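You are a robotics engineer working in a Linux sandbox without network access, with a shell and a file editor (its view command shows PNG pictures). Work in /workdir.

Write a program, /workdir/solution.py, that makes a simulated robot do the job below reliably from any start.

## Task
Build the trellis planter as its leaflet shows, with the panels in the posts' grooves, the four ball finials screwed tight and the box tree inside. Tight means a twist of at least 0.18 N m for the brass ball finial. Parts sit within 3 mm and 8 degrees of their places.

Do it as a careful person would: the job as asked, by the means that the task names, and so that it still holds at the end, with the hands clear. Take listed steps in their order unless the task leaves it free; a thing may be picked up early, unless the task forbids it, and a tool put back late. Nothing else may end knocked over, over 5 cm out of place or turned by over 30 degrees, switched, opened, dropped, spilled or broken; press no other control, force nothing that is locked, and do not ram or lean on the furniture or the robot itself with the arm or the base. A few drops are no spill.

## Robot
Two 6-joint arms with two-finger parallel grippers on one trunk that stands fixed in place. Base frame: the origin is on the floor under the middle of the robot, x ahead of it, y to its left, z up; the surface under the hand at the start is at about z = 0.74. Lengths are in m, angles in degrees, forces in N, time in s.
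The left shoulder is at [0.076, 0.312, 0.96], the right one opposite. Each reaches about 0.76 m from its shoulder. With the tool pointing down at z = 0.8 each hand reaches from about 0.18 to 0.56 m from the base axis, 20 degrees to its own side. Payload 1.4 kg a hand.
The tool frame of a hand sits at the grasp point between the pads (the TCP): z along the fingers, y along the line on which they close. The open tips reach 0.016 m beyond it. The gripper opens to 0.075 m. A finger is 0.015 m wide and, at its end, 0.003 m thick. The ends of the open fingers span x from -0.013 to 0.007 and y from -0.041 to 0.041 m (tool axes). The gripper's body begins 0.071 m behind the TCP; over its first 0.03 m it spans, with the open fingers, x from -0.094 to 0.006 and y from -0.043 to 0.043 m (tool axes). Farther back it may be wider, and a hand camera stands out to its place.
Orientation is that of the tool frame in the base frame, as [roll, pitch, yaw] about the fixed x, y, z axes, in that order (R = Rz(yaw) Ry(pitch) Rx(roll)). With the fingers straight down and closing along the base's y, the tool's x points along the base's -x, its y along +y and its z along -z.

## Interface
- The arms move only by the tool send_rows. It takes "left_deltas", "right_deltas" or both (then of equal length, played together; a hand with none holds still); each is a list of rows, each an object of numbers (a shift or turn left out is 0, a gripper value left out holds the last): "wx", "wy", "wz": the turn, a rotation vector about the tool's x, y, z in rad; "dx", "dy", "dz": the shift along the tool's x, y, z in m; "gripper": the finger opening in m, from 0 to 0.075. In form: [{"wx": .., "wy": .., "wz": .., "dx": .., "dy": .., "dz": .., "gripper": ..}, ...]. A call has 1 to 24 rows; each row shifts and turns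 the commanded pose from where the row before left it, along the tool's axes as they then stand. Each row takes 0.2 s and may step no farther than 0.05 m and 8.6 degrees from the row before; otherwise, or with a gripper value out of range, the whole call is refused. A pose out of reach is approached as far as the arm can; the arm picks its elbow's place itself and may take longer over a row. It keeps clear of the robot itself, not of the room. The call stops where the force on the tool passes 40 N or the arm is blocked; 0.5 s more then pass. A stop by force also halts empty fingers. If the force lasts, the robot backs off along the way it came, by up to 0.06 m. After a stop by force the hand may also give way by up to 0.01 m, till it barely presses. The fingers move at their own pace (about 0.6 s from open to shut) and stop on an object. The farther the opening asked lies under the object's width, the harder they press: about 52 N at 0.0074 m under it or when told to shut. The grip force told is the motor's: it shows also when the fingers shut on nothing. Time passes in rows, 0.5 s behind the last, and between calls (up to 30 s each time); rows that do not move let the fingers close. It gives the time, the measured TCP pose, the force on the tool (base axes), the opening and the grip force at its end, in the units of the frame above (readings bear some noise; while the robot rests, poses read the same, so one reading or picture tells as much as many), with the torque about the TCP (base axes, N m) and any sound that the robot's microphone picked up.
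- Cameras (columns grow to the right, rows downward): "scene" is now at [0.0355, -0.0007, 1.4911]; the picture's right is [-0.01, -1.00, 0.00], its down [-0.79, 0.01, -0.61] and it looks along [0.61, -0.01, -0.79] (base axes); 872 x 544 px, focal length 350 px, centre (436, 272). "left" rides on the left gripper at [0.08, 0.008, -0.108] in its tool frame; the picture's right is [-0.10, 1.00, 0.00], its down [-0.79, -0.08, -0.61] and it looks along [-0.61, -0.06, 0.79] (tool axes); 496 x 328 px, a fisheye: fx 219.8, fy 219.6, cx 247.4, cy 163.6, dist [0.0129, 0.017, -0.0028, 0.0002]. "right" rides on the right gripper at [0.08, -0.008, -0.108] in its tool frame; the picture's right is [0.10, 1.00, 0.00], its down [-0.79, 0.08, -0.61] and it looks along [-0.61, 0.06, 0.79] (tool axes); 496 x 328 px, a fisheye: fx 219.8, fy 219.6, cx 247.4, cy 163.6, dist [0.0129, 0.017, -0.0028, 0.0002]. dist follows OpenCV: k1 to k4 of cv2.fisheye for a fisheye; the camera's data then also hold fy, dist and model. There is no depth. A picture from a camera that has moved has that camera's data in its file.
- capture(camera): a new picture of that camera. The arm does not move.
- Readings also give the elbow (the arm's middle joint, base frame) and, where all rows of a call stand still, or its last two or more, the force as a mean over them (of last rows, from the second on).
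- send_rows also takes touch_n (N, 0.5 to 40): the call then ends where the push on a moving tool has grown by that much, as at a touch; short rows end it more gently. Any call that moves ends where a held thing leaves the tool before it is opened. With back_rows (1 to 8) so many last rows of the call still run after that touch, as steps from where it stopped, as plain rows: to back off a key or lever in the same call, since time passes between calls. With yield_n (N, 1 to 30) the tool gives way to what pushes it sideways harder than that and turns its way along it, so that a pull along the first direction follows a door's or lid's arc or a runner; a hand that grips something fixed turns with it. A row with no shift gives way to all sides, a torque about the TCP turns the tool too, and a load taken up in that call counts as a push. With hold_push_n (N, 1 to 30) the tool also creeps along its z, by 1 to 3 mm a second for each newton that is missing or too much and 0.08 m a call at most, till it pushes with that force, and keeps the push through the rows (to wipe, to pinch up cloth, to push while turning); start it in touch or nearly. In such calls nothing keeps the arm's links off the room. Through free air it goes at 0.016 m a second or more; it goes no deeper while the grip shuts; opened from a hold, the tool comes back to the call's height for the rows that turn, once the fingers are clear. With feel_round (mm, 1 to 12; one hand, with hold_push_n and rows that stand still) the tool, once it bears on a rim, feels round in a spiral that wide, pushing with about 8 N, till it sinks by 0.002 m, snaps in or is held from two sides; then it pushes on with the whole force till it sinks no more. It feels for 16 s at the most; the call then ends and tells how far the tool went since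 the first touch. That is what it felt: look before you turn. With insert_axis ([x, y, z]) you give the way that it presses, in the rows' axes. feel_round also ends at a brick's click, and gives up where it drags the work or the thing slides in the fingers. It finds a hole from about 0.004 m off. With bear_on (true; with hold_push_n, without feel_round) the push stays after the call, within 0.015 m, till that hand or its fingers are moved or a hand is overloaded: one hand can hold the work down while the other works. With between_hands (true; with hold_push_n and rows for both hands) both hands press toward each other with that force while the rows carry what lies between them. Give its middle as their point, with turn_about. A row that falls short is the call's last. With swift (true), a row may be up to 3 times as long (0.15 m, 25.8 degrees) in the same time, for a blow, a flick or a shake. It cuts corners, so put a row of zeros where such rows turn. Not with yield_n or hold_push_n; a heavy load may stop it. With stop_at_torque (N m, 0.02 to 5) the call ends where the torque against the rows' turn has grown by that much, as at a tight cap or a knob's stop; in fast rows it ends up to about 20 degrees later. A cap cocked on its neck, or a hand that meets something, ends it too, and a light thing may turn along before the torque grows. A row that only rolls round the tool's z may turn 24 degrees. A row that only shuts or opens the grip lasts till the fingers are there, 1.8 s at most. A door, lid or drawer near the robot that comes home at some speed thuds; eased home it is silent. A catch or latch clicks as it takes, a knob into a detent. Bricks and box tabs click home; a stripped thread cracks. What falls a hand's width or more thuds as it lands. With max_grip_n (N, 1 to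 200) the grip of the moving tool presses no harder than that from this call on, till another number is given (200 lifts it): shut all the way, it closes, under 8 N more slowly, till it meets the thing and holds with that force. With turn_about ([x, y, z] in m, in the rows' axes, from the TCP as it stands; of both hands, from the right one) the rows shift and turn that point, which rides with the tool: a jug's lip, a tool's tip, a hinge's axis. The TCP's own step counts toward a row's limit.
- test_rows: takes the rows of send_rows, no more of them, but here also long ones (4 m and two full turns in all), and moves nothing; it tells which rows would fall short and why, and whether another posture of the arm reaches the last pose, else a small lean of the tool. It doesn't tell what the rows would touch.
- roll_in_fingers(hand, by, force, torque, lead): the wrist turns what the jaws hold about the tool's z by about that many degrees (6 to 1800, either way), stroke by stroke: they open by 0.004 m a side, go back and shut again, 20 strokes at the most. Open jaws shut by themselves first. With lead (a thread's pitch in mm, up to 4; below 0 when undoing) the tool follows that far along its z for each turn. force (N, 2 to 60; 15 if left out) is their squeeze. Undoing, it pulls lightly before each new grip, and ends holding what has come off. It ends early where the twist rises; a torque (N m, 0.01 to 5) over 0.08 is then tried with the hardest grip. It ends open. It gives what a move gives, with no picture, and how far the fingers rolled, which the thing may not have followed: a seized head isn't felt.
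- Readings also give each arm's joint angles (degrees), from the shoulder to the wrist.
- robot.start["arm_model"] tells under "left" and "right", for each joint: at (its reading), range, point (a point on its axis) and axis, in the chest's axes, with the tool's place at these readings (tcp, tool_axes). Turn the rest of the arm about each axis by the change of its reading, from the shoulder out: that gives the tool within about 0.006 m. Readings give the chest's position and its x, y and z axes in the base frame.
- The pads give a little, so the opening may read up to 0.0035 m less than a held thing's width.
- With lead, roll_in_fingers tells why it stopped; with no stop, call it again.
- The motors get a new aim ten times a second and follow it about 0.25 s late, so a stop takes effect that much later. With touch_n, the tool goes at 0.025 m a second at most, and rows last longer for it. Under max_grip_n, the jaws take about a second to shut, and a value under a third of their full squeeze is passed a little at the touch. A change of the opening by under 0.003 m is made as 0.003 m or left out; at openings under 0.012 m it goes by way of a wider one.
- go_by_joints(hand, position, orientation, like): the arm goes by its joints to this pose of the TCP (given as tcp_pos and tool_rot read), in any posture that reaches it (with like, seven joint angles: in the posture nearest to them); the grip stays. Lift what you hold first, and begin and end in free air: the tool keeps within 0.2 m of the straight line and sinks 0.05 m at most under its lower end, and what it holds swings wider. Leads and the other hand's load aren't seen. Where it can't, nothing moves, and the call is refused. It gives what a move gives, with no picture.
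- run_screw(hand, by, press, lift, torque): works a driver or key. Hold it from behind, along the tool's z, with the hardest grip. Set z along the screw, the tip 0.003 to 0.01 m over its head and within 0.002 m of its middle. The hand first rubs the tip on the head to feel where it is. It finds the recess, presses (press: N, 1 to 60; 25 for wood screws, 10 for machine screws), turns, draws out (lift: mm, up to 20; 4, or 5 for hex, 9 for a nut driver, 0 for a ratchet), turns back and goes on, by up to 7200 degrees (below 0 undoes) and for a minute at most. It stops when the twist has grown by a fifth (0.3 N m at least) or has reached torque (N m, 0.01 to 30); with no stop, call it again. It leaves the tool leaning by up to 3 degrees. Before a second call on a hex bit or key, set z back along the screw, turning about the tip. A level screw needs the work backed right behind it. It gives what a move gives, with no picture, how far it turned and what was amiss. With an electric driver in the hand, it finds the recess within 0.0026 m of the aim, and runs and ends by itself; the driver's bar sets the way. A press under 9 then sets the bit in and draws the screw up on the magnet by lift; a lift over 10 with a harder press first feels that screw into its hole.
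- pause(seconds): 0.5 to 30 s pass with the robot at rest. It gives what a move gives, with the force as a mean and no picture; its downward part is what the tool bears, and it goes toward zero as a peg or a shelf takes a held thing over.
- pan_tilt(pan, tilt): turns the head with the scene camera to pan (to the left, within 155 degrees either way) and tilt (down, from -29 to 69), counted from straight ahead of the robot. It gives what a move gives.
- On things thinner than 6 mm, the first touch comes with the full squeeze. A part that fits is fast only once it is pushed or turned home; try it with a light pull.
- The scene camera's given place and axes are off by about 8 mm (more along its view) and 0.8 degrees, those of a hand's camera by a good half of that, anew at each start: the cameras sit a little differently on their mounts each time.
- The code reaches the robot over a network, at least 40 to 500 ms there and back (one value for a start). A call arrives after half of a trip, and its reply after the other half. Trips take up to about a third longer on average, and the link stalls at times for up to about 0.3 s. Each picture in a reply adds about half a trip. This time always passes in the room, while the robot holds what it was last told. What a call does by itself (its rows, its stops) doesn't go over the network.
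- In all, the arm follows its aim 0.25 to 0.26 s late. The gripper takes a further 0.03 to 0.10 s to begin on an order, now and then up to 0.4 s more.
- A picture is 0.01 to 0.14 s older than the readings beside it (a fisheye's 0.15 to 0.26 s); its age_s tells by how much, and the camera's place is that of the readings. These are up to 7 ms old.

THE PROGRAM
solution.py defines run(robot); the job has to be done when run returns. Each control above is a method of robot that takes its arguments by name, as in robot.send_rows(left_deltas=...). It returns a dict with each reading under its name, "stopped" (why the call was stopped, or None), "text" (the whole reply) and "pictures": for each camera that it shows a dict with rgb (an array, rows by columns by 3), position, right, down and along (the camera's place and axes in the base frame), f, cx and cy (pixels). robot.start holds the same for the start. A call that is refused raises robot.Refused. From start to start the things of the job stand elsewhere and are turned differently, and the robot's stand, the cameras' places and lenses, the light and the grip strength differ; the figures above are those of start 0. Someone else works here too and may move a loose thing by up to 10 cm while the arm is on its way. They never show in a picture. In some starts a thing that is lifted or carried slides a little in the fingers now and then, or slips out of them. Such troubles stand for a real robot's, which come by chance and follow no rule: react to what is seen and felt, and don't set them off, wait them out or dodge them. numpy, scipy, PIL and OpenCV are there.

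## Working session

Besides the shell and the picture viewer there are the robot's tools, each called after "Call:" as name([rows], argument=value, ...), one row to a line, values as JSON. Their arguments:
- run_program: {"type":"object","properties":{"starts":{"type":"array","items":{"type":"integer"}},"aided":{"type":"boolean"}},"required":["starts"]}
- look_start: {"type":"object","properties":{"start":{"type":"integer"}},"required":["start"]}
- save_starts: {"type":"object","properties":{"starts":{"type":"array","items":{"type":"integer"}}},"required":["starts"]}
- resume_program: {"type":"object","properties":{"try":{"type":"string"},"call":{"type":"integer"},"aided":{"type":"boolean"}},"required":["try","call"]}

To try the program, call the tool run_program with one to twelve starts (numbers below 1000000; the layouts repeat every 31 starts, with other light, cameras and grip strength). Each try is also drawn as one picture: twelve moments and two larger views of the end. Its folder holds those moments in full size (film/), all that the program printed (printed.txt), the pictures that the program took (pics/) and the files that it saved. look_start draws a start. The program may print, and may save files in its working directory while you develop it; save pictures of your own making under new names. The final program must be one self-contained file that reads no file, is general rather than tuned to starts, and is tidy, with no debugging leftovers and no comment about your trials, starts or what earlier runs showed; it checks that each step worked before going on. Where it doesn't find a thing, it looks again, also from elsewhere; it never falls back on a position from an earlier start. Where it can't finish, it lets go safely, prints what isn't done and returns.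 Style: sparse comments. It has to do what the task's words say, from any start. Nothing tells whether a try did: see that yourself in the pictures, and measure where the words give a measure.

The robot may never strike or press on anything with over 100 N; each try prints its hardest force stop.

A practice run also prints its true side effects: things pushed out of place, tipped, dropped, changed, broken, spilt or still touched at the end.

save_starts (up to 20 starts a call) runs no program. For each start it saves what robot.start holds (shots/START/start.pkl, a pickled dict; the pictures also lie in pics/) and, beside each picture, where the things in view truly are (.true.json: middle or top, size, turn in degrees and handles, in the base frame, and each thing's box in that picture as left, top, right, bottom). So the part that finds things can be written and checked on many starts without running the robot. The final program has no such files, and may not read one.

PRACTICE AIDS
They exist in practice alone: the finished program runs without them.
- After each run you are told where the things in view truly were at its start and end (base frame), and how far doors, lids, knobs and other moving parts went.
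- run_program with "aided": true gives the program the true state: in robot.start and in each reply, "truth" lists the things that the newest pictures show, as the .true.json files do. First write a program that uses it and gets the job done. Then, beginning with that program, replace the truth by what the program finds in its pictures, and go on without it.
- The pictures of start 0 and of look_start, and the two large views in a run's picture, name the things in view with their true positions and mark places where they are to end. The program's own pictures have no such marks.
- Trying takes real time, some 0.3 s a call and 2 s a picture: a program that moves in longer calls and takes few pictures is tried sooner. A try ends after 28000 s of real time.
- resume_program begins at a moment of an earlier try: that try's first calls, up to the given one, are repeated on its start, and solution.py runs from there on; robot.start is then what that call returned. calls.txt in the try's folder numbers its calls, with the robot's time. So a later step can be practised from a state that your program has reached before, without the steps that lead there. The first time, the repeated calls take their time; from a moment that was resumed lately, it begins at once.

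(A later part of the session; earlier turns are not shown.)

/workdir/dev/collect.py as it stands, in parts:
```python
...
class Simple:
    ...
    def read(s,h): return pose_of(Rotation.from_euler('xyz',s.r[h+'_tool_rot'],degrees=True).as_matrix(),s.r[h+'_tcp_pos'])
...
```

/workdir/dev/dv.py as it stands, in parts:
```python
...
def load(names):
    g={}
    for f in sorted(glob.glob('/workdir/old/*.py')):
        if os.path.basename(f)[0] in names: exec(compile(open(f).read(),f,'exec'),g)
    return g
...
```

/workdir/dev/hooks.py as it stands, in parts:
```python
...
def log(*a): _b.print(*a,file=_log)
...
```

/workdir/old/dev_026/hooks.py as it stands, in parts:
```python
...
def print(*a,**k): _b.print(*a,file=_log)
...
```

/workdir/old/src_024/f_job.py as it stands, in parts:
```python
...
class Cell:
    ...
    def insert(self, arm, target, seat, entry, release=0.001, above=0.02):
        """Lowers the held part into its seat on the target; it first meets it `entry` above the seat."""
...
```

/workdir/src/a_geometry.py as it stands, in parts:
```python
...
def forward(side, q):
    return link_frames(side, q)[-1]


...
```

```bash
cd /workdir; cat dev/t19.py; cat dev/common.py; cat dev/show.py; cat dev/t17.py; cat dev/dv2.py
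```

```text
"""t19.py runs..: offline inspect on recorded triples of peers"""
from show import *
import time,re,warnings
warnings.simplefilter('ignore')
def rec(run,l):
    k=int(l.split()[1]);spot=np.array(re.search(r'\[(.*?)\]',l).group(1).split(),float)
    job,v,(part,),screens,d=get(run,k)
    job.balked=[]
    pic=dict(rgb=v.rgb,f=v.focal[0],fy=v.focal[1],cx=v.centre[0]+.5,cy=v.centre[1]+.5,dist=v.dist)
    return job,Overview(pic,v.camera).without(job.others(part)),part,spot,d,k
ims=[]
for run in sys.argv[1:]:
    L=[l for l in open(glob.glob(f'/workdir/runs/{run}*')[0]+'/log.txt') if l.startswith(('peer','FOUND'))]
    for i,l in enumerate(L):
        if not l.startswith('FOUND') or l.split()[1] not in os.environ.get('KINDS','finial'): continue
        R=[rec(run,x) for x in L[i-3:i]];t0=time.time()
        job,v,part,spot,d,k=R[0]
        G=job.guess(v,part,spot);hist=[G[0][1]]
        if part.kind=='post': G=[job.suppose(v,part,G[0][1]@turn('z',90*k),UPRIGHT) for k in range(4)]
        for job,v,part,spot,d,_ in R[1:]:
            G=ranked(job.suppose(v,part,p,AGAIN,t) for t,p in G);hist.append(G[0][1])
        print(run,k,'%.0fs'%(time.time()-t0),l.strip()[:150])
        for t,p in G[:3]: print('    %.2f %5.1f cover %.0f'%(t[0]/t[1],t@(1,-.35,.04),t[2]),centre_of(part,p).round(3)*1000,'tilt %.0f yaw %.0f'%(tilt_of(p),np.degrees(np.arctan2(p[1,2],p[0,2]))))
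        for job,v,part,spot,d,kk in R:
            job.lay(part,G[0][1],doubt(3,0.1));job.estimate.find(v,[part],job.screens(),0.)
            c=v.pixels(centre_of(part)).astype(int);r=40 if part.kind=='finial' else 80;s=100/r
            im=overlay(v,[part],job.screens(),s)
            m=np.max([v.tints[p[0]] for p in part.shape.paints],0)>.05
            cs,_=cv2.findContours(cv2.resize(m.astype(np.uint8),None,fx=s,fy=s,interpolation=0),cv2.RETR_LIST,cv2.CHAIN_APPROX_NONE);cv2.drawContours(im,cs,-1,(0,0,255),1)
            im=cv2.getRectSubPix(im,(200,200),(float(c[0]*s),float(c[1]*s)))
            cv2.putText(im,run[-2:]+' %d'%kk,(4,16),0,.55,(0,255,255),1,cv2.LINE_AA);ims.append(im)
mosaic(ims,9,'/workdir/v/a.png')

# ================= dev only
import pickle, gzip, io, base64, time as _time
def _shapes():
    return {id(s):k for k,s in SHAPES.items()}
class _P(pickle.Pickler):
    def persistent_id(self,o):
        if isinstance(o,type) and globals().get(o.__name__) is o and o.__name__[0]!='_' and o.__name__ not in('Rotation','ConvexHull'): return ('c',o.__name__)
        if type(o).__name__=='_Rec': return ('r','')
        if type(o).__name__=='Shape' and id(o) in _shapes(): return ('s',_shapes()[id(o)])
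class _U(pickle.Unpickler):
    robot=None
    def persistent_load(self,p):
        return globals()[p[1]] if p[0]=='c' else SHAPES[p[1]] if p[0]=='s' else self.robot
def dumps(o):
    b=io.BytesIO();_P(b,4).dump(o);return gzip.compress(b.getvalue(),1)
def loads(b,robot=None):
    u=_U(io.BytesIO(gzip.decompress(b)));u.robot=robot;return u.load()
def overlay(view,bodies,screens,s=2):
    im=cv2.resize((255*(np.clip(view.rgb,0,255)/255)**.75).astype(np.uint8)[...,::-1],None,fx=s,fy=s,interpolation=cv2.INTER_CUBIC)
    for b in bodies:
        e=Edges(view,b,screens).measure(1.4)
        if not len(e.uv): continue
        for p,k in zip(e.uv,(np.abs(e.misses())<1)&(e.strength>.3)):
            cv2.circle(im,tuple(np.int32((p+.5)*s*16-8).tolist()),10 if s<3 else 16,(255,255,0) if k else (255,0,255),-1,cv2.LINE_AA,4)
    return im
def brief(T):
    r=Rotation.from_matrix(T[:3,:3]).as_euler('xyz',degrees=True)
    return '[%.1f %.1f %.1f | %.1f %.1f %.1f]'%(*(T[:3,3]*1000),*r)
"""show.py run k1 k2 ... [-s scale] [-b x0,y0,x1,y1] [-c cols] [-r refit] [-n no overlay]"""
from dv2 import *
import argparse
globals().update(load('abcdefgh'))
def get(run,k,which='after'):
    d=pickle.load(open(glob.glob(f'/workdir/runs/{run}*')[0]+'/look%03d.pkl'%k,'rb'))
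    job,cam,bodies,screens=loads(d[which])
    pic=dict(rgb=cv2.imdecode(d['png'],1),f=d['focal'][0],fy=d['focal'][1],cx=d['centre'][0]+.5,cy=d['centre'][1]+.5,dist=d['dist'])
    return job,View(pic,cam),bodies,screens,d
if __name__=='__main__':
    p=argparse.ArgumentParser();p.add_argument('run');p.add_argument('k',nargs='+',type=int);p.add_argument('-s',type=float,default=1.5);p.add_argument('-b');p.add_argument('-c',type=int,default=2);p.add_argument('-r',action='store_true');p.add_argument('-n',action='store_true');p.add_argument('-p',action='store_true')
    a=p.parse_args();ims=[]
    for k in a.k:
        job,v,bodies,screens,d=get(a.run,k,'after')
        if a.r: print(k,job.estimate.find(v,bodies,screens),d['a'])
        im=overlay(v,[] if a.n else bodies,screens,a.s)
        if a.b:
            b=[int(float(x)*a.s) for x in a.b.split(',')];im=im[b[1]:b[3],b[0]:b[2]].copy()
        cv2.putText(im,'%d %.2f'%(k,d['a']),(4,16),0,.55,(0,255,255),1,cv2.LINE_AA);ims.append(im)
    mosaic(ims,min(a.c,len(ims)),'/workdir/v/a.png')
from dv2 import *
globals().update(load('abcdefgh'))
job,n=loads(open('/workdir/runs/029_start56/state_0389.bin','rb').read())
arm=job.arms['right']
crown=apply(job.tree.pose,CROWN_HEIGHT*UP)
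print('tree',job.tree.at,'crown in tool',apply(inv(arm.pose),crown)*1000)
for i,f in enumerate(link_frames('right',arm.joints)): print(i,f[:3,3]*1000,'crown in link',apply(inv(f),crown)*1000)
print('room',job.room(arm,arm.pose,.045,[job.rim,job.rest]))
for t in job.things:
    if t.parent is None: print(t.kind,brief(t.pose))
import glob,pickle,json,sys,os,gzip,io
import cv2,numpy as np
def load(names,dev=True):
    g={'__name__':'sol'}
    for f in sorted(glob.glob('/workdir/src/*.py')):
        if os.path.basename(f)[0] in names: exec(compile(open(f).read(),f,'exec'),g)
    if dev: exec(compile(open('/workdir/dev/common.py').read(),'common','exec'),g)
    g.pop('__name__')
    return g
def mosaic(ims, cols, out=None):
    h=max(i.shape[0] for i in ims); w=max(i.shape[1] for i in ims)
    rows=(len(ims)+cols-1)//cols
    M=np.zeros((rows*h,cols*w,3),np.uint8)
    for k,i in enumerate(ims):
        M[(k//cols)*h:(k//cols)*h+i.shape[0],(k%cols)*w:(k%cols)*w+i.shape[1]]=i
    if out: cv2.imwrite(out,M)
    return M
def truth(st):
    th={}
    for t in json.load(open(f'/workdir/shots/{st}/pics/000_scene.true.json'))['things']: th.setdefault(t['name'],[]).append(t)
    return th
np.set_printoptions(suppress=True,linewidth=190,precision=2)
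```

```bash
cd /workdir; grep -nE "^peer|^FOUND|^TROUBLE|^==" runs/032_start83/log.txt | sed -n 14,40p | cut -c1-170; awk '/^== seek\/8/{c++} c==1' runs/032_start83/log.txt | grep -E "guess|peer" | head -60 | cut -c1-190
```

```text
220:== slide_in/5 call 284 t 542 real 757
249:== fetch_panel/6 call 306 t 586 real 845
258:== slide_in/6 call 320 t 620 real 885
289:== fetch_panel/7 call 342 t 666 real 988
298:== slide_in/7 call 356 t 700 real 1026
325:== fetch_rim/8 call 380 t 750 real 1134
335:== slide_in/8 call 394 t 785 real 1172
337:TROUBLE slide_in/8 the rim slipped out of the fingers call 396
352:== regroup/8 call 396 t 789 real 1177
355:== seek/8 call 407 t 805 real 1198
358:peer 215 right [ 0.416 -0.232  0.757] [441.3 -213.9 801.0 | 180.0 19.7 -169.1]
371:peer 217 right [ 0.46  -0.175  0.757] [466.9 -135.8 801.6 | -179.9 0.1 -117.8]
374:peer 218 right [ 0.46  -0.171  0.757] [489.8 -173.5 800.1 | -179.8 19.8 153.0]
378:peer 220 right [ 0.435 -0.178  0.757] [470.1 -153.8 804.5 | -179.9 0.4 -161.9]
389:peer 222 right [ 0.46  -0.173  0.757] [483.1 -153.5 800.8 | 179.9 19.7 -162.5]
399:peer 224 left [0.328 0.025 0.766] [294.9 48.6 908.6 | -180.0 19.3 134.2]
403:peer 226 right [0.325 0.019 0.766] [317.7 -25.5 908.8 | 179.8 19.7 -85.0]
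408:peer 229 right [0.323 0.014 0.766] [314.9 26.7 859.6 | 179.9 20.0 -174.8]
411:FOUND rim None [334.3 6.1 845.3 | -6.8 1.7 -5.2] tilt 7 
412:== fetch_rim/8 call 443 t 913 real 1320
422:TROUBLE fetch_rim/8 the fingers missed the rim call 455
436:== regroup/8 call 455 t 943 real 1354
439:== seek/8 call 467 t 963 real 1378
442:peer 240 right [0.328 0.025 0.766] [292.0 -0.5 907.6 | -180.0 19.8 -129.5]
447:peer 243 left [0.325 0.025 0.766] [341.4 17.5 907.8 | 180.0 -0.0 179.0]
451:peer 245 left [0.324 0.02  0.766] [316.6 57.6 909.5 | -179.9 19.8 88.1]
454:FOUND rim None [319.5 19.1 837.1 | -19.7 3.5 -1.6] tilt 20 
peer 215 right [ 0.416 -0.232  0.757] [441.3 -213.9 801.0 | 180.0 19.7 -169.1]
      guess [432.0 -236.0 757.0 | 0.0 0.0 15.0] -> [422.2 -231.7 757.7 | -8.6 -4.0 3.1] [  186.    336.1 15949. ] 0.55 merit 706.3
      guess [420.0 -240.0 757.0 | 0.0 0.0 0.0] -> [418.5 -232.4 758.8 | -9.5 -5.3 1.9] [  263.6   334.9 17097. ] 0.79 merit 830.3
      guess [424.0 -236.0 757.0 | 0.0 0.0 60.0] -> [426.8 -238.1 756.8 | -3.3 -1.1 92.6] [  155.3   367.2 13435. ] 0.42 merit 564.2
      guess [416.0 -232.0 757.0 | 0.0 0.0 45.0] -> [419.5 -240.8 760.0 | 0.3 -4.1 14.1] [  134.8   337.  13362. ] 0.40 merit 551.3
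      guess [432.0 -228.0 757.0 | 0.0 0.0 30.0] -> [421.7 -231.2 757.8 | -8.6 -4.4 3.4] [  184.2   334.4 16421. ] 0.55 merit 724.0
      guess [416.0 -228.0 757.0 | 0.0 0.0 75.0] -> [418.0 -231.5 758.5 | -5.3 9.5 91.1] [  261.9   333.6 17097. ] 0.78 merit 829.0
      guess [432.0 -236.0 757.0 | 0.0 0.0 15.0] -> [419.2 -231.9 759.2 | -9.8 -5.5 2.0] [  265.8   334.9 17132. ] 0.79 merit 833.9
      guess [420.0 -240.0 757.0 | 0.0 0.0 0.0] -> [418.7 -232.0 759.1 | -9.9 -5.4 1.9] [  266.7   335.7 17171. ] 0.79 merit 836.1
      guess [424.0 -236.0 757.0 | 0.0 0.0 60.0] -> [418.9 -231.8 759.1 | -5.5 9.8 91.0] [  265.5   334.6 17132. ] 0.79 merit 833.7
      guess [459.6 -173.5 757.1 | -0.0 0.0 4.6] -> [459.6 -174.6 757.0 | 0.1 0.4 4.5] [  150.9   373.4 -9352. ] 0.40 merit -353.9
peer 217 right [ 0.46  -0.175  0.757] [466.9 -135.8 801.6 | -179.9 0.1 -117.8]
      guess [459.6 -174.6 757.0 | 0.1 0.4 4.5] -> [459.8 -171.9 759.1 | -15.9 -2.6 2.3] [   290.1    698.7 -21024. ] 0.42 merit -795.4
peer 218 right [ 0.46  -0.171  0.757] [489.8 -173.5 800.1 | -179.8 19.8 153.0]
      guess [459.8 -171.9 759.1 | -15.9 -2.6 2.3] -> [460.2 -165.0 755.6 | -25.9 -5.2 3.1] [   403.7    984.8 -34372. ] 0.41 merit -1315.9
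peer 220 right [ 0.435 -0.178  0.757] [470.1 -153.8 804.5 | -179.9 0.4 -161.9]
      guess [415.0 -238.2 757.0 | 0.0 0.0 0.0] -> [416.8 -233.2 759.8 | -9.1 -5.0 2.0] [  235.2   255.5 12658. ] 0.92 merit 652.1
      guess [423.0 -242.2 757.0 | 0.0 0.0 15.0] -> [417.4 -233.8 759.8 | -9.0 -5.1 2.1] [  236.    255.5 12655. ] 0.92 merit 652.8
      guess [423.0 -230.2 757.0 | 0.0 0.0 75.0] -> [417.4 -232.2 759.5 | -5.1 9.1 91.2] [  233.7   254.2 12658. ] 0.92 merit 651.0
      guess [419.0 -234.2 757.0 | 0.0 0.0 45.0] -> [419.6 -232.0 758.6 | -0.1 -2.2 44.3] [  91.3  270.  4868. ] 0.34 merit 191.5
      guess [415.0 -238.2 757.0 | 0.0 0.0 0.0] -> [416.9 -232.9 760.0 | -9.6 -5.4 1.9] [  234.2   252.9 12618. ] 0.93 merit 650.4
      guess [423.0 -242.2 757.0 | 0.0 0.0 15.0] -> [417.2 -233.1 760.1 | -9.6 -5.4 2.0] [  233.5   252.9 12631. ] 0.92 merit 650.2
      guess [423.0 -230.2 757.0 | 0.0 0.0 75.0] -> [417.2 -232.3 759.9 | -5.5 9.6 91.0] [  232.    251.6 12618. ] 0.92 merit 648.7
      guess [459.6 -173.5 757.1 | -0.0 0.0 4.6] -> [458.4 -170.9 757.2 | 0.0 0.1 4.3] [   142.5    378.9 -12881. ] 0.38 merit -505.3
peer 222 right [ 0.46  -0.173  0.757] [483.1 -153.5 800.8 | 179.9 19.7 -162.5]
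      guess [423.6 -233.5 757.0 | 0.0 0.0 0.0] -> [419.0 -231.0 758.9 | -9.6 -5.1 2.3] [  191.7   216.5 13189. ] 0.89 merit 643.5
      guess [427.6 -245.5 757.0 | 0.0 0.0 15.0] -> [419.2 -232.7 759.2 | -9.6 -5.2 2.3] [  192.9   217.8 13221. ] 0.89 merit 645.5
      guess [439.6 -229.5 757.0 | 0.0 0.0 75.0] -> [450.2 -229.5 757.5 | -0.9 7.6 93.1] [ 142.2  269.2 4653. ] 0.53 merit 234.0
      guess [423.6 -233.5 757.0 | 0.0 0.0 0.0] -> [418.9 -231.0 759.3 | -9.9 -5.4 2.3] [  192.6   216.5 13171. ] 0.89 merit 643.6
      guess [427.6 -245.5 757.0 | 0.0 0.0 15.0] -> [422.4 -256.8 789.4 | 34.6 50.0 37.3] [ 27.4  58.2 480. ] 0.47 merit 26.2
      guess [439.6 -229.5 757.0 | 0.0 0.0 75.0] -> [448.9 -232.1 773.6 | 50.2 21.2 82.1] [  54.1  128.4 3082. ] 0.42 merit 132.5
      guess [459.6 -173.5 757.1 | -0.0 0.0 4.6] -> [459.0 -180.8 757.3 | -0.0 0.0 4.4] [   134.2    343.5 -13252. ] 0.39 merit -516.1
peer 224 left [0.328 0.025 0.766] [294.9 48.6 908.6 | -180.0 19.3 134.2]
      guess [327.2 24.7 852.1 | -0.0 -0.0 0.8] -> [325.3 18.5 851.9 | 0.3 -0.0 1.8] [  205.7   358.6 -3999. ] 0.57 merit -79.8
peer 226 right [0.325 0.019 0.766] [317.7 -25.5 908.8 | 179.8 19.7 -85.0]
      guess [325.3 18.5 851.9 | 0.3 -0.0 1.8] -> [323.3 13.7 842.3 | -2.9 0.7 0.9] [  370.   666. -3218.] 0.56 merit 8.2
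peer 229 right [0.323 0.014 0.766] [314.9 26.7 859.6 | 179.9 20.0 -174.8]
      guess [323.3 13.7 842.3 | -2.9 0.7 0.9] -> [329.9 10.4 847.8 | -8.2 3.4 -5.5] [   537.3    973.5 -12458. ] 0.55 merit -301.7
```

```bash
cd /workdir/dev; python show.py 032_start83 215 220 222 -n -s 1.3 -c 3; ls ../runs/032_start83/pics | head -5; ls ../runs/032_start83/pics | wc -l; ls ../shots | head -40; python - <<'E'
import json
d=json.load(open('/workdir/shots/0/pics/000_scene.true.json'))
for t in d['things']: print({k:v for k,v in t.items() if k not in('box',)})
E
```

```text
000_left.json
000_left.png
000_right.json
000_right.png
000_scene.json
408
0
1
10
11
12
13
14
15
16
17
18
19
2
20
21
22
23
24
25
26
27
28
29
3
30
4
5
6
7
8
9
{'name': 'slate base', 'centre': [0.524, 0.031, 0.807], 'size': [0.152, 0.152, 0.133], 'yaw': -89.0, 'tilt': 0, 'foot_top_z': [0.74, 0.873]}
{'name': 'grooved corner post', 'centre': [0.454, 0.304, 0.791], 'size': [0.024, 0.024, 0.086], 'yaw': -100.0, 'tilt': 0, 'foot_top_z': [0.748, 0.834]}
{'name': 'trellis panel', 'centre': [0.477, 0.432, 0.792], 'size': [0.095, 0.006, 0.085], 'yaw': -100.0, 'tilt': 0, 'foot_top_z': [0.75, 0.835]}
{'name': 'grooved corner post', 'centre': [0.511, 0.294, 0.791], 'size': [0.024, 0.024, 0.086], 'yaw': -10.0, 'tilt': 0, 'foot_top_z': [0.748, 0.834]}
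{'name': 'trellis panel', 'centre': [0.534, 0.422, 0.792], 'size': [0.095, 0.006, 0.085], 'yaw': -100.0, 'tilt': 0, 'foot_top_z': [0.75, 0.835]}
{'name': 'grooved corner post', 'centre': [0.568, 0.284, 0.791], 'size': [0.024, 0.024, 0.086], 'yaw': 80.0, 'tilt': 0, 'foot_top_z': [0.748, 0.834]}
{'name': 'trellis panel', 'centre': [0.591, 0.412, 0.792], 'size': [0.095, 0.006, 0.085], 'yaw': -100.0, 'tilt': 0, 'foot_top_z': [0.75, 0.835]}
{'name': 'grooved corner post', 'centre': [0.625, 0.273, 0.791], 'size': [0.024, 0.024, 0.086], 'yaw': 170.0, 'tilt': 0, 'foot_top_z': [0.748, 0.834]}
{'name': 'trellis panel', 'centre': [0.648, 0.401, 0.792], 'size': [0.095, 0.006, 0.085], 'yaw': -100.0, 'tilt': 0, 'foot_top_z': [0.75, 0.835]}
{'name': 'square top rim', 'centre': [0.46, -0.157, 0.762], 'size': [0.142, 0.142, 0.01], 'yaw': -99.0, 'tilt': 0, 'foot_top_z': [0.757, 0.767]}
{'name': 'potted box tree', 'centre': [0.645, -0.251, 0.838], 'size': [0.078, 0.078, 0.195], 'yaw': -94.0, 'tilt': 0, 'foot_top_z': [0.74, 0.935]}
{'name': 'brass ball finial', 'centre': [0.429, -0.28, 0.756], 'size': [0.027, 0.025, 0.033], 'yaw': -66.0, 'tilt': 0, 'foot_top_z': [0.74, 0.773]}
{'name': 'brass ball finial', 'centre': [0.335, -0.364, 0.756], 'size': [0.027, 0.025, 0.033], 'yaw': -105.0, 'tilt': 0, 'foot_top_z': [0.74, 0.773]}
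{'name': 'brass ball finial', 'centre': [0.52, -0.306, 0.756], 'size': [0.027, 0.025, 0.033], 'yaw': -75.0, 'tilt': 0, 'foot_top_z': [0.74, 0.773]}
{'name': 'brass ball finial', 'centre': [0.53, -0.382, 0.756], 'size': [0.027, 0.025, 0.033], 'yaw': -115.0, 'tilt': 0, 'foot_top_z': [0.74, 0.773]}
{'name': 'glass drip pan', 'centre': [0.433, 0.555, 0.75], 'size': [0.056, 0.056, 0.021], 'yaw': -90.0, 'tilt': 0, 'foot_top_z': [0.74, 0.761]}
```

View /workdir/v/a.png

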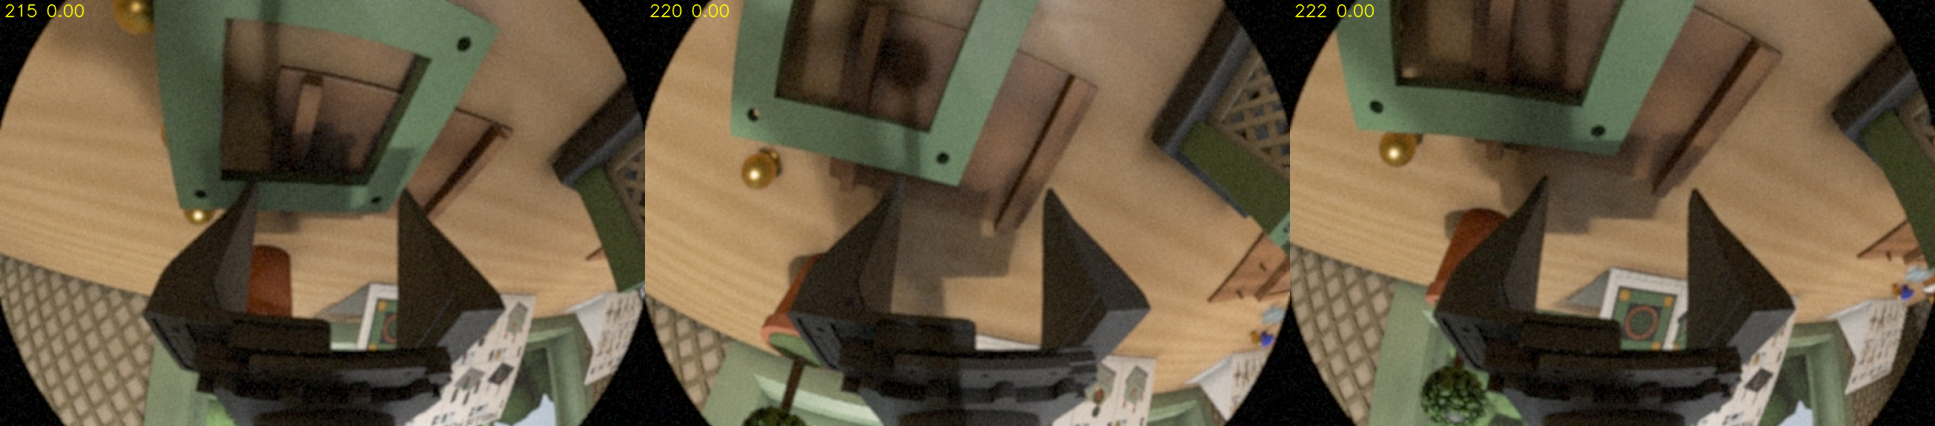

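```bash
cd /workdir; for f in runs/02[3-9]_*/log.txt runs/03*/log.txt; do grep -H -E "^TROUBLE.*slipped" $f; done | sed 's/runs\///; s/\/log.txt:TROUBLE//; s/slipped out of the fingers//' | awk '{print}' | column -c 200; ls runs | cut -c1-3 | uniq -c | tr '\n' ' '
```

```text
      1 003       1 004       1 005       1 006       1 007       3 008       2 009       5 023      10 024       1 025      12 026       2 027      12 028      12 029       1 030      12 031      12 032 bash: column: command not found
```

```bash
cd /workdir; for f in runs/02[3-9]_*/log.txt runs/03*/log.txt; do grep -H -E "^TROUBLE.*slipped" $f; done | sed 's/runs\///; s/\/log.txt:TROUBLE//; s/slipped out of the fingers//' | paste - - ; echo; for f in runs/02[6-9]_*/log.txt runs/03*/log.txt; do echo -n "$(grep -c '^gap ' $f) "; done
```

```text
028_start44 thread_on/4 the finial  call 122	028_start45 slide_in/4 the panel  call 126
028_start46 centre_in/4 the tree  call 151	028_start47 centre_in/4 the tree  call 110
028_start48 slide_in/4 the post  call 100	028_start49 centre_in/4 the tree  call 133
028_start50 thread_on/4 the finial  call 115	028_start51 thread_on/4 the finial  call 134
028_start52 slide_in/4 the post  call 131	028_start53 thread_on/4 the finial  call 149
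028_start54 thread_on/4 the finial  call 186	028_start55 thread_on/4 the finial  call 132
029_start61 fetch_finial/10 the finial  call 403	029_start61 thread_on/11 the finial  call 459
029_start66 thread_on/11 the finial  call 495	031_start78 fetch_finial/11 the finial  call 454
031_start78 thread_on/12 the finial  call 514	032_start80 fetch_finial/9 the finial  call 605
032_start82 slide_in/0 the post  call 127	032_start82 thread_on/11 the finial  call 564
032_start83 slide_in/8 the rim  call 396	032_start86 thread_on/11 the finial  call 531
032_start87 slide_in/2 the post  call 160	032_start89 fetch_rim/8 the rim  call 390
032_start89 thread_on/10 the finial  call 473	032_start89 fetch_finial/10 the finial  call 585

0 0 0 0 0 0 0 0 0 0 0 0 0 0 1 1 1 1 1 1 1 1 1 1 1 1 14 14 14 14 14 18 14 8 14 6 18 14 4 14 6 14 6 8 14 14 14 14 8 17 14 14 14 18 9 14 14 15 6 14 17 14 14 
```

```bash
cd /workdir; python - <<'E'
import glob,re,pickle,numpy as np,sys
sys.path.insert(0,'dev')
from dv2 import *
globals().update(load('abcdefgh'))
for f in sorted(glob.glob('runs/029_*/log.txt')+glob.glob('runs/03*/log.txt')):
    L=open(f).read().split('\n')
    for i,l in enumerate(L):
        if l.startswith('TROUBLE') and 'slipped' in l:
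            n=int(l.split()[-1]);M=pickle.load(open(f[:-7]+'moves.pkl','rb'))
            ms=[m for m in M if n-12<m['n']<=n and m['held']]
            print(f[5:16],l[8:40],[(m['n'],len(m['path']),(forward(m['side'],m['end'])[:3,3]*1000).round().astype(int).tolist()) for m in ms])
            print('      ',[x[:200] for x in L[i-3:i] if '!!' in x])
E
```

```text
029_start61 fetch_finial/10 the finial slipp [(403, 6, [521, -379, 791])]
       ["   !! 402 send_rows stopped in row 7 (right hand): the held thing left the tool; the commanded pose is now the measured one ['stopped in row 7 (right hand): the held thing left the tool; the commanded"]
029_start61 thread_on/11 the finial slipped  [(456, 6, [561, -191, 785]), (459, 14, [529, -198, 875])]
       ["   !! 458 send_rows stopped in row 6 (right hand): the held thing left the tool; the commanded pose is now the measured one ['stopped in row 6 (right hand): the held thing left the tool; the commanded"]
029_start66 thread_on/11 the finial slipped  [(492, 6, [413, -240, 789]), (495, 11, [415, -240, 865])]
       ["   !! 494 send_rows stopped in row 5 (right hand): the held thing left the tool; the commanded pose is now the measured one ['stopped in row 5 (right hand): the held thing left the tool; the commanded"]
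031_start78 fetch_finial/11 the finial slipp [(454, 6, [487, -312, 790])]
       ["   !! 453 send_rows stopped in row 9 (right hand): the held thing left the tool; the commanded pose is now the measured one ['stopped in row 9 (right hand): the held thing left the tool; the commanded"]
031_start78 thread_on/12 the finial slipped  [(511, 6, [608, -398, 785]), (514, 13, [599, -397, 891])]
       ["   !! 513 send_rows stopped in row 7 (right hand): the held thing left the tool; the commanded pose is now the measured one ['stopped in row 7 (right hand): the held thing left the tool; the commanded"]
032_start80 fetch_finial/9 the finial slippe [(605, 6, [332, -274, 794])]
       ["   !! 604 send_rows stopped in row 7 (right hand): the held thing left the tool; the commanded pose is now the measured one ['stopped in row 7 (right hand): the held thing left the tool; the commanded"]
032_start82 slide_in/0 the post slipped out  [(124, 6, [381, 222, 848]), (127, 10, [381, 222, 965])]
       ["   !! 126 send_rows stopped in row 8 (left hand): the held thing left the tool; the commanded pose is now the measured one ['stopped in row 8 (left hand): the held thing left the tool; the commanded p"]
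032_start82 thread_on/11 the finial slipped  [(561, 6, [438, -408, 788]), (564, 11, [439, -408, 935])]
       ["   !! 563 send_rows stopped in row 9 (right hand): the held thing left the tool; the commanded pose is now the measured one ['heard: thud', 'stopped in row 9 (right hand): the held thing left the tool"]
032_start83 slide_in/8 the rim slipped out o [(393, 6, [463, -231, 795]), (396, 10, [438, -236, 918])]
       ["   !! 395 send_rows stopped in row 12 (right hand): the held thing left the tool; the commanded pose is now the measured one ['stopped in row 12 (right hand): the held thing left the tool; the command"]
032_start86 thread_on/11 the finial slipped  [(528, 6, [515, -361, 787]), (531, 11, [520, -362, 864])]
       ["   !! 530 send_rows stopped in row 5 (right hand): the held thing left the tool; the commanded pose is now the measured one ['stopped in row 5 (right hand): the held thing left the tool; the commanded"]
032_start87 slide_in/2 the post slipped out  [(157, 6, [459, 235, 848]), (160, 10, [460, 235, 962])]
       ["   !! 159 send_rows stopped in row 8 (left hand): the held thing left the tool; the commanded pose is now the measured one ['stopped in row 8 (left hand): the held thing left the tool; the commanded p"]
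032_start89 fetch_rim/8 the rim slipped out  [(390, 6, [312, -201, 798])]
       ["   !! 389 send_rows stopped in row 7 (right hand): the held thing left the tool; the commanded pose is now the measured one ['stopped in row 7 (right hand): the held thing left the tool; the commanded"]
032_start89 thread_on/10 the finial slipped  [(470, 6, [395, -306, 788]), (473, 11, [397, -306, 896])]
       ["   !! 472 send_rows stopped in row 7 (right hand): the held thing left the tool; the commanded pose is now the measured one ['stopped in row 7 (right hand): the held thing left the tool; the commanded"]
032_start89 fetch_finial/10 the finial slipp [(585, 6, [303, -443, 792])]
       ["   !! 584 send_rows stopped in row 7 (right hand): the held thing left the tool; the commanded pose is now the measured one ['stopped in row 7 (right hand): the held thing left the tool; the commanded"]
```

```bash
cd /workdir; for s in 80 81 84 85 88 90; do tail -n2 runs/032_start$s/printed.txt | cut -c1-200; grep -E "^== " runs/032_start$s/log.txt | sed -n '1p;2p;3p;$p'; grep -E "^== " runs/032_start$s/log.txt | tail -2 | head -1; stat -c '%y %n' runs/032_start$s/log.txt runs/032_start$s/state_0000.bin; done; nproc; free -g
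```

```text
reached clear_way/18 troubles ['slide_in/7: the panel does not go in', 'fetch_finial/9: the finial slipped out of the fingers'] 2 cpu 341
== prepare/0 call 0 t 0 real 0
== slide_base/0 call 18 t 24 real 27
== fetch_post/0 call 109 t 221 real 218
== end call 913
== clear_way/18 call 911 t 2984 real 4138
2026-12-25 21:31:49.379340057 +0000 runs/032_start80/log.txt
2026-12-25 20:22:47.551667691 +0000 runs/032_start80/state_0000.bin
reached clear_way/18 troubles [] 0 cpu 165
== prepare/0 call 0 t 0 real 0
== slide_base/0 call 16 t 20 real 35
== fetch_post/0 call 85 t 177 real 189
== end call 653
== clear_way/18 call 652 t 2663 real 3290
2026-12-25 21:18:02.315309828 +0000 runs/032_start81/log.txt
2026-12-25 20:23:09.780224896 +0000 runs/032_start81/state_0000.bin
reached clear_way/18 troubles [] 0 cpu 175
== prepare/0 call 0 t 0 real 0
== slide_base/0 call 16 t 15 real 40
== fetch_post/0 call 129 t 232 real 270
== end call 684
== clear_way/18 call 683 t 2211 real 3098
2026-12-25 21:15:16.639303773 +0000 runs/032_start84/log.txt
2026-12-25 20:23:36.295190458 +0000 runs/032_start84/state_0000.bin
reached clear_way/18 troubles [] 0 cpu 169
== prepare/0 call 0 t 0 real 0
== slide_base/0 call 16 t 14 real 32
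== fetch_post/0 call 59 t 88 real 135
== end call 634
== clear_way/18 call 633 t 2194 real 3176
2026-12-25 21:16:09.627305710 +0000 runs/032_start85/log.txt
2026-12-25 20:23:11.583189555 +0000 runs/032_start85/state_0000.bin
reached clear_way/18 troubles [] 0 cpu 172
== prepare/0 call 0 t 0 real 0
== slide_base/0 call 14 t 13 real 22
== fetch_post/0 call 86 t 166 real 179
== end call 674
== clear_way/18 call 673 t 2705 real 3537
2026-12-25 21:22:08.639318831 +0000 runs/032_start88/log.txt
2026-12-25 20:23:06.815189380 +0000 runs/032_start88/state_0000.bin
reached clear_way/18 troubles [] 0 cpu 186
== prepare/0 call 0 t 0 real 0
== slide_base/0 call 16 t 16 real 32
== fetch_post/0 call 132 t 244 real 269
== end call 747
== clear_way/18 call 745 t 2923 real 3766
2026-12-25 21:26:01.427352878 +0000 runs/032_start90/log.txt
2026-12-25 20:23:11.499189552 +0000 runs/032_start90/state_0000.bin
2
               total        used        free      shared  buff/cache   available
Mem:               3           0           3           0           0           3
Swap:              0           0           0
```

```bash
cd /workdir; awk '/^== fetch_panel\/7/{c++} c>=1' runs/032_start80/log.txt | awk '/^== fetch_rim/{exit} {print}' | grep -vE "base\+" | cut -c1-150 | head -120
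```

```text
== fetch_panel/7 call 412 t 920 real 1399
cost 4 of 21
way left panel [546.3 395.7 750.2 | -0.3 0.3 -101.7] tool [545.0 387.2 830.2 | 179.7 20.3 -101.8]
   look 294 call 417 panel+rack 0.93 moved [1.7 0.5 0.2] [ 0.1 -0.2 -0.4] (0.3s)
   look 295 call 419 panel+rack 0.93 moved [ 0.1 -0.3 -0.1] [ 0.  -0.   0.1] (0.3s)
   look 296 call 421 panel+rack 0.91 moved [-0.1  0.  -0.1] [-0.  0. -0.] (0.3s)
settled left [ 0.3 -0.5  1.3] q [ -8.  53.  61.  60. 109.  68.]
   look 297 call 425 panel 0.96 moved [ 0.6  0.  -0.3] [-0.2 -0.4  0.1] (0.2s)
gap 0.0049
== slide_in/7 call 425 t 956 real 1438
cost 12 of 65
   look 299 call 432 panel 0.95 moved [-0.1 -0.  -0.4] [-0.1 -0.1  0. ] (0.2s)
   look 301 call 433 panel 0.71 moved [ 0.1 -0.6  1.8] [-0.1  0.5  0.1] (0.2s)
   look 302 call 433 panel 0.73 moved [0. 0. 0.] [0. 0. 0.] (0.2s)
   look 303 call 433 panel 0.72 moved [0. 0. 0.] [0. 0. 0.] (0.3s)
   look 304 call 433 panel 0.72 moved [0. 0. 0.] [0. 0. 0.] (0.3s)
seen [0. 0.] [ -3.4  -2.3 120.2] tilt 0.6 
   look 306 call 435 panel 0.95 moved [-0.1  0.  -0.1] [0.  0.1 0. ] (0.2s)
   look 308 call 436 panel 0.73 moved [ 0.4 -0.2  0.6] [-0.  -0.1 -0. ] (0.1s)
   look 309 call 436 panel 0.73 moved [0. 0. 0.] [0. 0. 0.] (0.2s)
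   look 310 call 436 panel 0.73 moved [0. 0. 0.] [0. 0. 0.] (0.3s)
   look 311 call 436 panel 0.73 moved [0. 0. 0.] [0. 0. 0.] (0.3s)
seen [0. 0.] [-1.6  3.4 94.8] tilt 0.6 
   look 313 call 438 panel 0.94 moved [-0.1  0.2 -0. ] [ 0.1 -0.   0. ] (0.2s)
   look 315 call 439 panel 0.67 moved [0.6 0.1 0.1] [ 0.  -0.1  0. ] (0.0s)
   look 316 call 439 panel 0.73 moved [ 2.2 -0.   0.2] [-0.  -1.5 -0. ] (0.2s)
   look 317 call 439 panel 0.71 moved [0. 0. 0.] [0. 0. 0.] (0.2s)
   look 318 call 439 panel 0.72 moved [0. 0. 0.] [0. 0. 0.] (0.2s)
seen [0. 0.] [-0.9  4.  86.4] tilt 1.5 
missed [0. 0.] [-0.9  4.  86.4] tilt 1.5 
   look 320 call 441 panel 0.78 moved [-0.2 -0.1 -0.1] [-0.   0.1 -0.1] (0.2s)
   look 322 call 442 panel 0.48 moved [-0.5 -0.1 -0. ] [-0.   0.1 -0. ] (0.1s)
   look 323 call 442 panel 0.51 moved [0. 0. 0.] [0. 0. 0.] (0.2s)
   look 324 call 442 panel 0.71 moved [-1.6 -0.7 -6.8] [-0.4  0.9 -0.1] (0.2s)
   look 325 call 442 panel 0.71 moved [0. 0. 0.] [0. 0. 0.] (0.3s)
seen [0. 0.] [  0.3   2.2 113.5] tilt 0.5 
   look 327 call 444 panel 0.93 moved [-0.3  0.5 -0.1] [0.3 0.2 0.2] (0.2s)
   look 329 call 445 panel 0.74 moved [ 0.1 -0.1  0.1] [-0. -0. -0.] (0.1s)
   look 330 call 445 panel 0.74 moved [0. 0. 0.] [0. 0. 0.] (0.2s)
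   look 331 call 445 panel 0.74 moved [0. 0. 0.] [0. 0. 0.] (0.2s)
seen [0. 0.] [-1.9  1.7 95.8] tilt 0.7 
   look 333 call 447 panel 0.92 moved [-0.1  0.2 -0. ] [ 0.1 -0.   0. ] (0.1s)
   look 335 call 448 panel 0.65 moved [ 0.5 -0.   0.2] [-0.  -0.2 -0. ] (0.1s)
   look 336 call 448 panel 0.72 moved [ 1.5 -0.1  0.3] [-0.  -1.1 -0. ] (0.2s)
   look 337 call 448 panel 0.69 moved [0. 0. 0.] [0. 0. 0.] (0.3s)
   look 338 call 448 panel 0.69 moved [0. 0. 0.] [0. 0. 0.] (0.3s)
seen [0. 0.] [-2.4  3.1 86.5] tilt 1.0 
missed [0. 0.] [-2.4  3.1 86.5] tilt 1.0 
   look 340 call 450 panel 0.93 moved [-0.3 -0.2 -0.2] [-0.1  0.4 -0. ] (0.2s)
   look 342 call 451 panel 0.73 moved [-0.  -0.1 -0.1] [-0.   0.1 -0. ] (0.1s)
   look 343 call 451 panel 0.73 moved [0. 0. 0.] [0. 0. 0.] (0.2s)
   look 344 call 451 panel 0.73 moved [0. 0. 0.] [0. 0. 0.] (0.3s)
   look 345 call 451 panel 0.73 moved [0. 0. 0.] [0. 0. 0.] (0.3s)
seen [0. 0.] [ -3.5   3.8 120.3] tilt 0.6 
   look 347 call 453 panel 0.93 moved [-0.2 -0.1 -0.1] [-0.1  0.2  0. ] (0.1s)
   look 349 call 454 panel 0.72 moved [-0.   0.  -0.1] [ 0. -0. -0.] (0.1s)
   look 350 call 454 panel 0.72 moved [0. 0. 0.] [0. 0. 0.] (0.2s)
   look 351 call 454 panel 0.73 moved [0. 0. 0.] [0. 0. 0.] (0.2s)
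   look 352 call 454 panel 0.72 moved [0. 0. 0.] [0. 0. 0.] (0.3s)
seen [0. 0.] [-1.7  1.  95.6] tilt 0.3 
   look 354 call 456 panel 0.92 moved [-0.1  0.1 -0. ] [ 0.1 -0.   0.1] (0.2s)
   look 356 call 457 panel 0.67 moved [0.2 0.  0.1] [ 0.  -0.1 -0. ] (0.0s)
   look 357 call 457 panel 0.71 moved [ 1.1 -0.   0.2] [ 0.  -0.8 -0. ] (0.2s)
   look 358 call 457 panel 0.69 moved [0. 0. 0.] [0. 0. 0.] (0.2s)
   look 359 call 457 panel 0.70 moved [0. 0. 0.] [0. 0. 0.] (0.2s)
seen [0. 0.] [-0.5  1.  86.6] tilt 0.6 
missed [0. 0.] [-0.5  1.  86.6] tilt 0.6 
   look 361 call 459 panel 0.94 moved [-0.4 -0.2 -0.1] [-0.1  0.4 -0. ] (0.1s)
   look 363 call 460 panel 0.72 moved [-0.3 -0.  -0.4] [ 0.   0.1 -0. ] (0.0s)
   look 364 call 460 panel 0.71 moved [0. 0. 0.] [0. 0. 0.] (0.2s)
   look 365 call 460 panel 0.78 moved [0. 0. 0.] [0. 0. 0.] (0.2s)
   look 366 call 460 panel 0.74 moved [0. 0. 0.] [0. 0. 0.] (0.3s)
seen [ 0.  -0.5] [ -1.4   1.1 119.2] tilt 0.3 
   look 368 call 462 panel 0.93 moved [-0.2 -0.1 -0. ] [-0.1  0.1  0. ] (0.2s)
   look 370 call 463 panel 0.71 moved [-0. -0. -0.] [-0.  0. -0.] (0.1s)
   look 371 call 463 panel 0.70 moved [0. 0. 0.] [0. 0. 0.] (0.2s)
   look 372 call 463 panel 0.73 moved [0. 0. 0.] [0. 0. 0.] (0.2s)
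   look 373 call 463 panel 0.72 moved [0. 0. 0.] [0. 0. 0.] (0.3s)
seen [ 0.  -0.5] [-0.9  0.3 95.1] tilt 0.3 
   look 375 call 465 panel 0.91 moved [-0.1  0.1 -0. ] [ 0. -0.  0.] (0.1s)
   look 377 call 466 panel 0.67 moved [ 0.1 -0.1  0.1] [-0.  -0.1  0. ] (0.0s)
   look 378 call 466 panel 0.69 moved [0. 0. 0.] [0. 0. 0.] (0.2s)
   look 379 call 466 panel 0.66 moved [0. 0. 0.] [0. 0. 0.] (0.2s)
   look 380 call 466 panel 0.67 moved [0. 0. 0.] [0. 0. 0.] (0.3s)
seen [ 0.  -0.5] [-1.5  1.  86.4] tilt 0.1 
missed [ 0.  -0.5] [-1.5  1.  86.4] tilt 0.1 
   look 382 call 468 panel 0.93 moved [-0.1 -0.1 -0. ] [-0.  0.  0.] (0.1s)
   look 384 call 469 panel 0.71 moved [ 0.  -0.1 -0.2] [-0. -0. -0.] (0.1s)
   look 385 call 469 panel 0.70 moved [0. 0. 0.] [0. 0. 0.] (0.2s)
   look 386 call 469 panel 0.72 moved [0. 0. 0.] [0. 0. 0.] (0.2s)
   look 387 call 469 panel 0.70 moved [0. 0. 0.] [0. 0. 0.] (0.3s)
seen [ 0.  -0.5] [ -2.1   1.8 119.6] tilt 0.2 
   look 389 call 471 panel 0.94 moved [-0.2 -0.1 -0. ] [-0.  0. -0.] (0.1s)
   look 391 call 472 panel 0.72 moved [ 0.  -0.1  0. ] [-0. -0.  0.] (0.0s)
   look 392 call 472 panel 0.72 moved [0. 0. 0.] [0. 0. 0.] (0.2s)
   look 393 call 472 panel 0.78 moved [0. 0. 0.] [0. 0. 0.] (0.2s)
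   look 394 call 472 panel 0.79 moved [0. 0. 0.] [0. 0. 0.] (0.2s)
seen [ 0.  -0.5] [-1.3  0.5 95.5] tilt 0.3 
   look 396 call 474 panel 0.92 moved [-0.   0.1  0. ] [ 0.1 -0.   0. ] (0.2s)
   look 398 call 475 panel 0.72 moved [0.3 0.1 0.1] [ 0.  -0.1 -0. ] (0.1s)
   look 399 call 475 panel 0.72 moved [0. 0. 0.] [0. 0. 0.] (0.2s)
   look 400 call 475 panel 0.72 moved [0. 0. 0.] [0. 0. 0.] (0.3s)
   look 401 call 475 panel 0.70 moved [0. 0. 0.] [0. 0. 0.] (0.3s)
seen [ 0.  -0.5] [-2.3  0.7 86.5] tilt 0.2 
missed [ 0.  -0.5] [-2.3  0.7 86.5] tilt 0.2 
   look 403 call 477 panel 0.91 moved [ 0.  -0.1 -0. ] [-0. -0.  0.] (0.1s)
   look 405 call 478 panel 0.75 moved [ 0.2  0.  -0.3] [ 0.  -0.1 -0. ] (0.1s)
   look 406 call 478 panel 0.75 moved [0. 0. 0.] [0. 0. 0.] (0.2s)
   look 407 call 478 panel 0.74 moved [0. 0. 0.] [0. 0. 0.] (0.2s)
seen [ 0.  -0.5] [ -3.2   1.6 119.7] tilt 0.5 
   look 409 call 480 panel 0.93 moved [-0.2 -0.1  0. ] [-0.1  0.   0. ] (0.2s)
   look 411 call 481 panel 0.73 moved [-0.1 -0.1 -0.1] [-0.  0. -0.] (0.0s)
   look 412 call 481 panel 0.73 moved [0. 0. 0.] [0. 0. 0.] (0.2s)
   look 413 call 481 panel 0.80 moved [0. 0. 0.] [0. 0. 0.] (0.2s)
seen [ 0.  -0.5] [-0.7  0.1 95.5] tilt 0.3 
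   look 415 call 483 panel 0.93 moved [-0.1 -0.  -0. ] [-0.  0.  0.] (0.1s)
   look 417 call 484 panel 0.69 moved [ 0.6 -0.   0.2] [-0.  -0.2 -0. ] (0.1s)
   look 418 call 484 panel 0.70 moved [0. 0. 0.] [0. 0. 0.] (0.2s)
   look 419 call 484 panel 0.73 moved [0. 0. 0.] [0. 0. 0.] (0.2s)
   look 420 call 484 panel 0.74 moved [0. 0. 0.] [0. 0. 0.] (0.2s)
```

```bash
cd /workdir; awk '/^== fetch_panel\/7/{c++} c>=1' runs/032_start80/log.txt | awk '/^== fetch_rim/{exit} {print}' | grep -E "^missed|^==|^TROUBLE|^seated|^down|cost" | cut -c1-150; echo; grep -h "^seated" runs/032_start80/log.txt | head -8; for f in runs/029_*/log.txt runs/03[12]_*/log.txt; do awk -v f=${f:5:11} '/^== /{if(n||s~/slide_in|thread_on/)o=o" "n; s=$2;n=0} /^missed/{n++} END{print f,o}' $f; done
```

```text
== fetch_panel/7 call 412 t 920 real 1399
cost 4 of 21
== slide_in/7 call 425 t 956 real 1438
cost 12 of 65
missed [0. 0.] [-0.9  4.  86.4] tilt 1.5 
missed [0. 0.] [-2.4  3.1 86.5] tilt 1.0 
missed [0. 0.] [-0.5  1.  86.6] tilt 0.6 
missed [ 0.  -0.5] [-1.5  1.  86.4] tilt 0.1 
missed [ 0.  -0.5] [-2.3  0.7 86.5] tilt 0.2 
missed [ 0.  -0.5] [-2.9  1.6 86.3] tilt 0.6 
missed [ 0.  -0.5] [-1.  -0.1 86.1] tilt 0.3 
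missed [ 0.5 -0.5] [-1.2  2.9 86.2] tilt 1.5 
missed [ 0.5 -0.5] [-1.   1.3 86.3] tilt 0.3 
missed [ 0.5 -0.5] [-1.6  3.3 86.3] tilt 1.4 
TROUBLE slide_in/7 the panel does not go in call 523
== regroup/7 call 523 t 1180 real 1928
== slide_in/7 call 530 t 1200 real 1952
cost 11 of 63
missed [0. 0.] [-1.3  2.2 86.5] tilt 0.3 
missed [0. 0.] [-1.3  0.5 86.3] tilt 0.2 
down [ 0.  -0.5] [-1.   0.9  2.8] tilt 0.1 
seated panel [-0.1 0.4 1.6 | -0.1 -0.0 -0.8] 

seated post [-0.1 -0.1 -0.6 | 0.1 -0.0 0.1] 
seated post [-0.2 -0.0 0.3 | -0.0 -0.1 -0.2] 
seated post [-0.0 0.2 0.3 | -0.0 0.0 0.2] 
seated post [-0.2 -0.1 1.1 | 0.0 -0.1 -0.3] 
seated panel [-0.0 0.2 1.2 | -0.1 0.0 -0.2] 
seated panel [-0.1 -0.1 0.7 | 0.0 -0.0 0.1] 
seated panel [-0.0 0.5 0.3 | -0.2 -0.0 -0.1] 
seated panel [-0.1 0.4 1.6 | -0.1 -0.0 -0.8] 
029_start56  0 0 1 0 2 0 0 0 0 2 0 3 2
029_start57  0 0 0 0 0 0 0 0 0 0 1 1 0
029_start58  0 0 0 0 0 1 0 0 0 4 0 3 0
029_start59  0 0 2 0 1 0 0 0 0 0 0 2 0
029_start60  0 0 0 0 0 0 0 0 0 0 0 3 1
029_start61  1 0 0 0 0 0 0 0 0 1 0 0 0 0 2
029_start62  1 0 0 0 1 0 0 0 0 4 3 0 0
029_start63  1 0 0 1 1 0 0 1 0 0 0 0 0 0 0 0 0 0 0
029_start64  0 0 0 0 0 0 0 0 0 0 6 1 0
029_start65  0 0 1 0 0 12 12 12 0 0 0 0 0 0 0 0 0
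029_start66  0 0 1 0 1 1 0 1 0 3 0 0 0 1
029_start67  0 0 4 0 0 1 0 0 0 0 0 3 0
031_start68  0 0 0 0 0 0 0 0 0 1 0 3 0
031_start69  0 0 0 0 0 0
031_start70  0 0 0 0 0 1 0 1 0 0 4 0 2 0
031_start71  0 0 1 0 0 0 0 0
031_start72  0 0 4 0 2 0 0 1 4 10 10 10
031_start73  0 0 0 0 0 0 0 2 0 0 2 0 3 0
031_start74  4 0 0 0 0 0 0 0 0 0 0 0 0 0 0
031_start75  0 0 0 0 0 0 0 0 0 0 0 0 0 0 0
031_start76  0 0 0 0 0 0 0 1 0 0 0 1 0
031_start77  0 0 0 3 0 0 0 0 0 0
031_start78  0 0 1 0 0 0 0 0 0 1 3 0 0 6
031_start79  0 0 0 0 0 0 0 0 0 3 0 1 0 0 4
032_start80  0 0 0 1 0 0 8 10 2 0 0 0 0 12
032_start81  0 0 0 0 0 0 0 0 0 0 0 3 0
032_start82  0 0 0 1 0 0 1 0 0 0 0 0 0 3 0
032_start83  0 0 0 0 0 0 0 0 0
032_start84  0 0 0 0 0 0 0 0 0 1 3 0 0
032_start85  2 0 0 0 0 0 0 0 0 0 0 0 4
032_start86  0 0 0 0 1 1 0 0 0 1 0 0 0 4
032_start87  0 0 0 2
032_start88  0 0 0 0 0 0 0 0 0 2 0 1 0
032_start89  0 0 0 0 0 0 0 2 0 1 0 0 23 2
032_start90  0 0 0 0 0 0 0 0 0 0 0 1 4
032_start91  0 0 1 0 2 2 0 1 0 0 0 0 0
```

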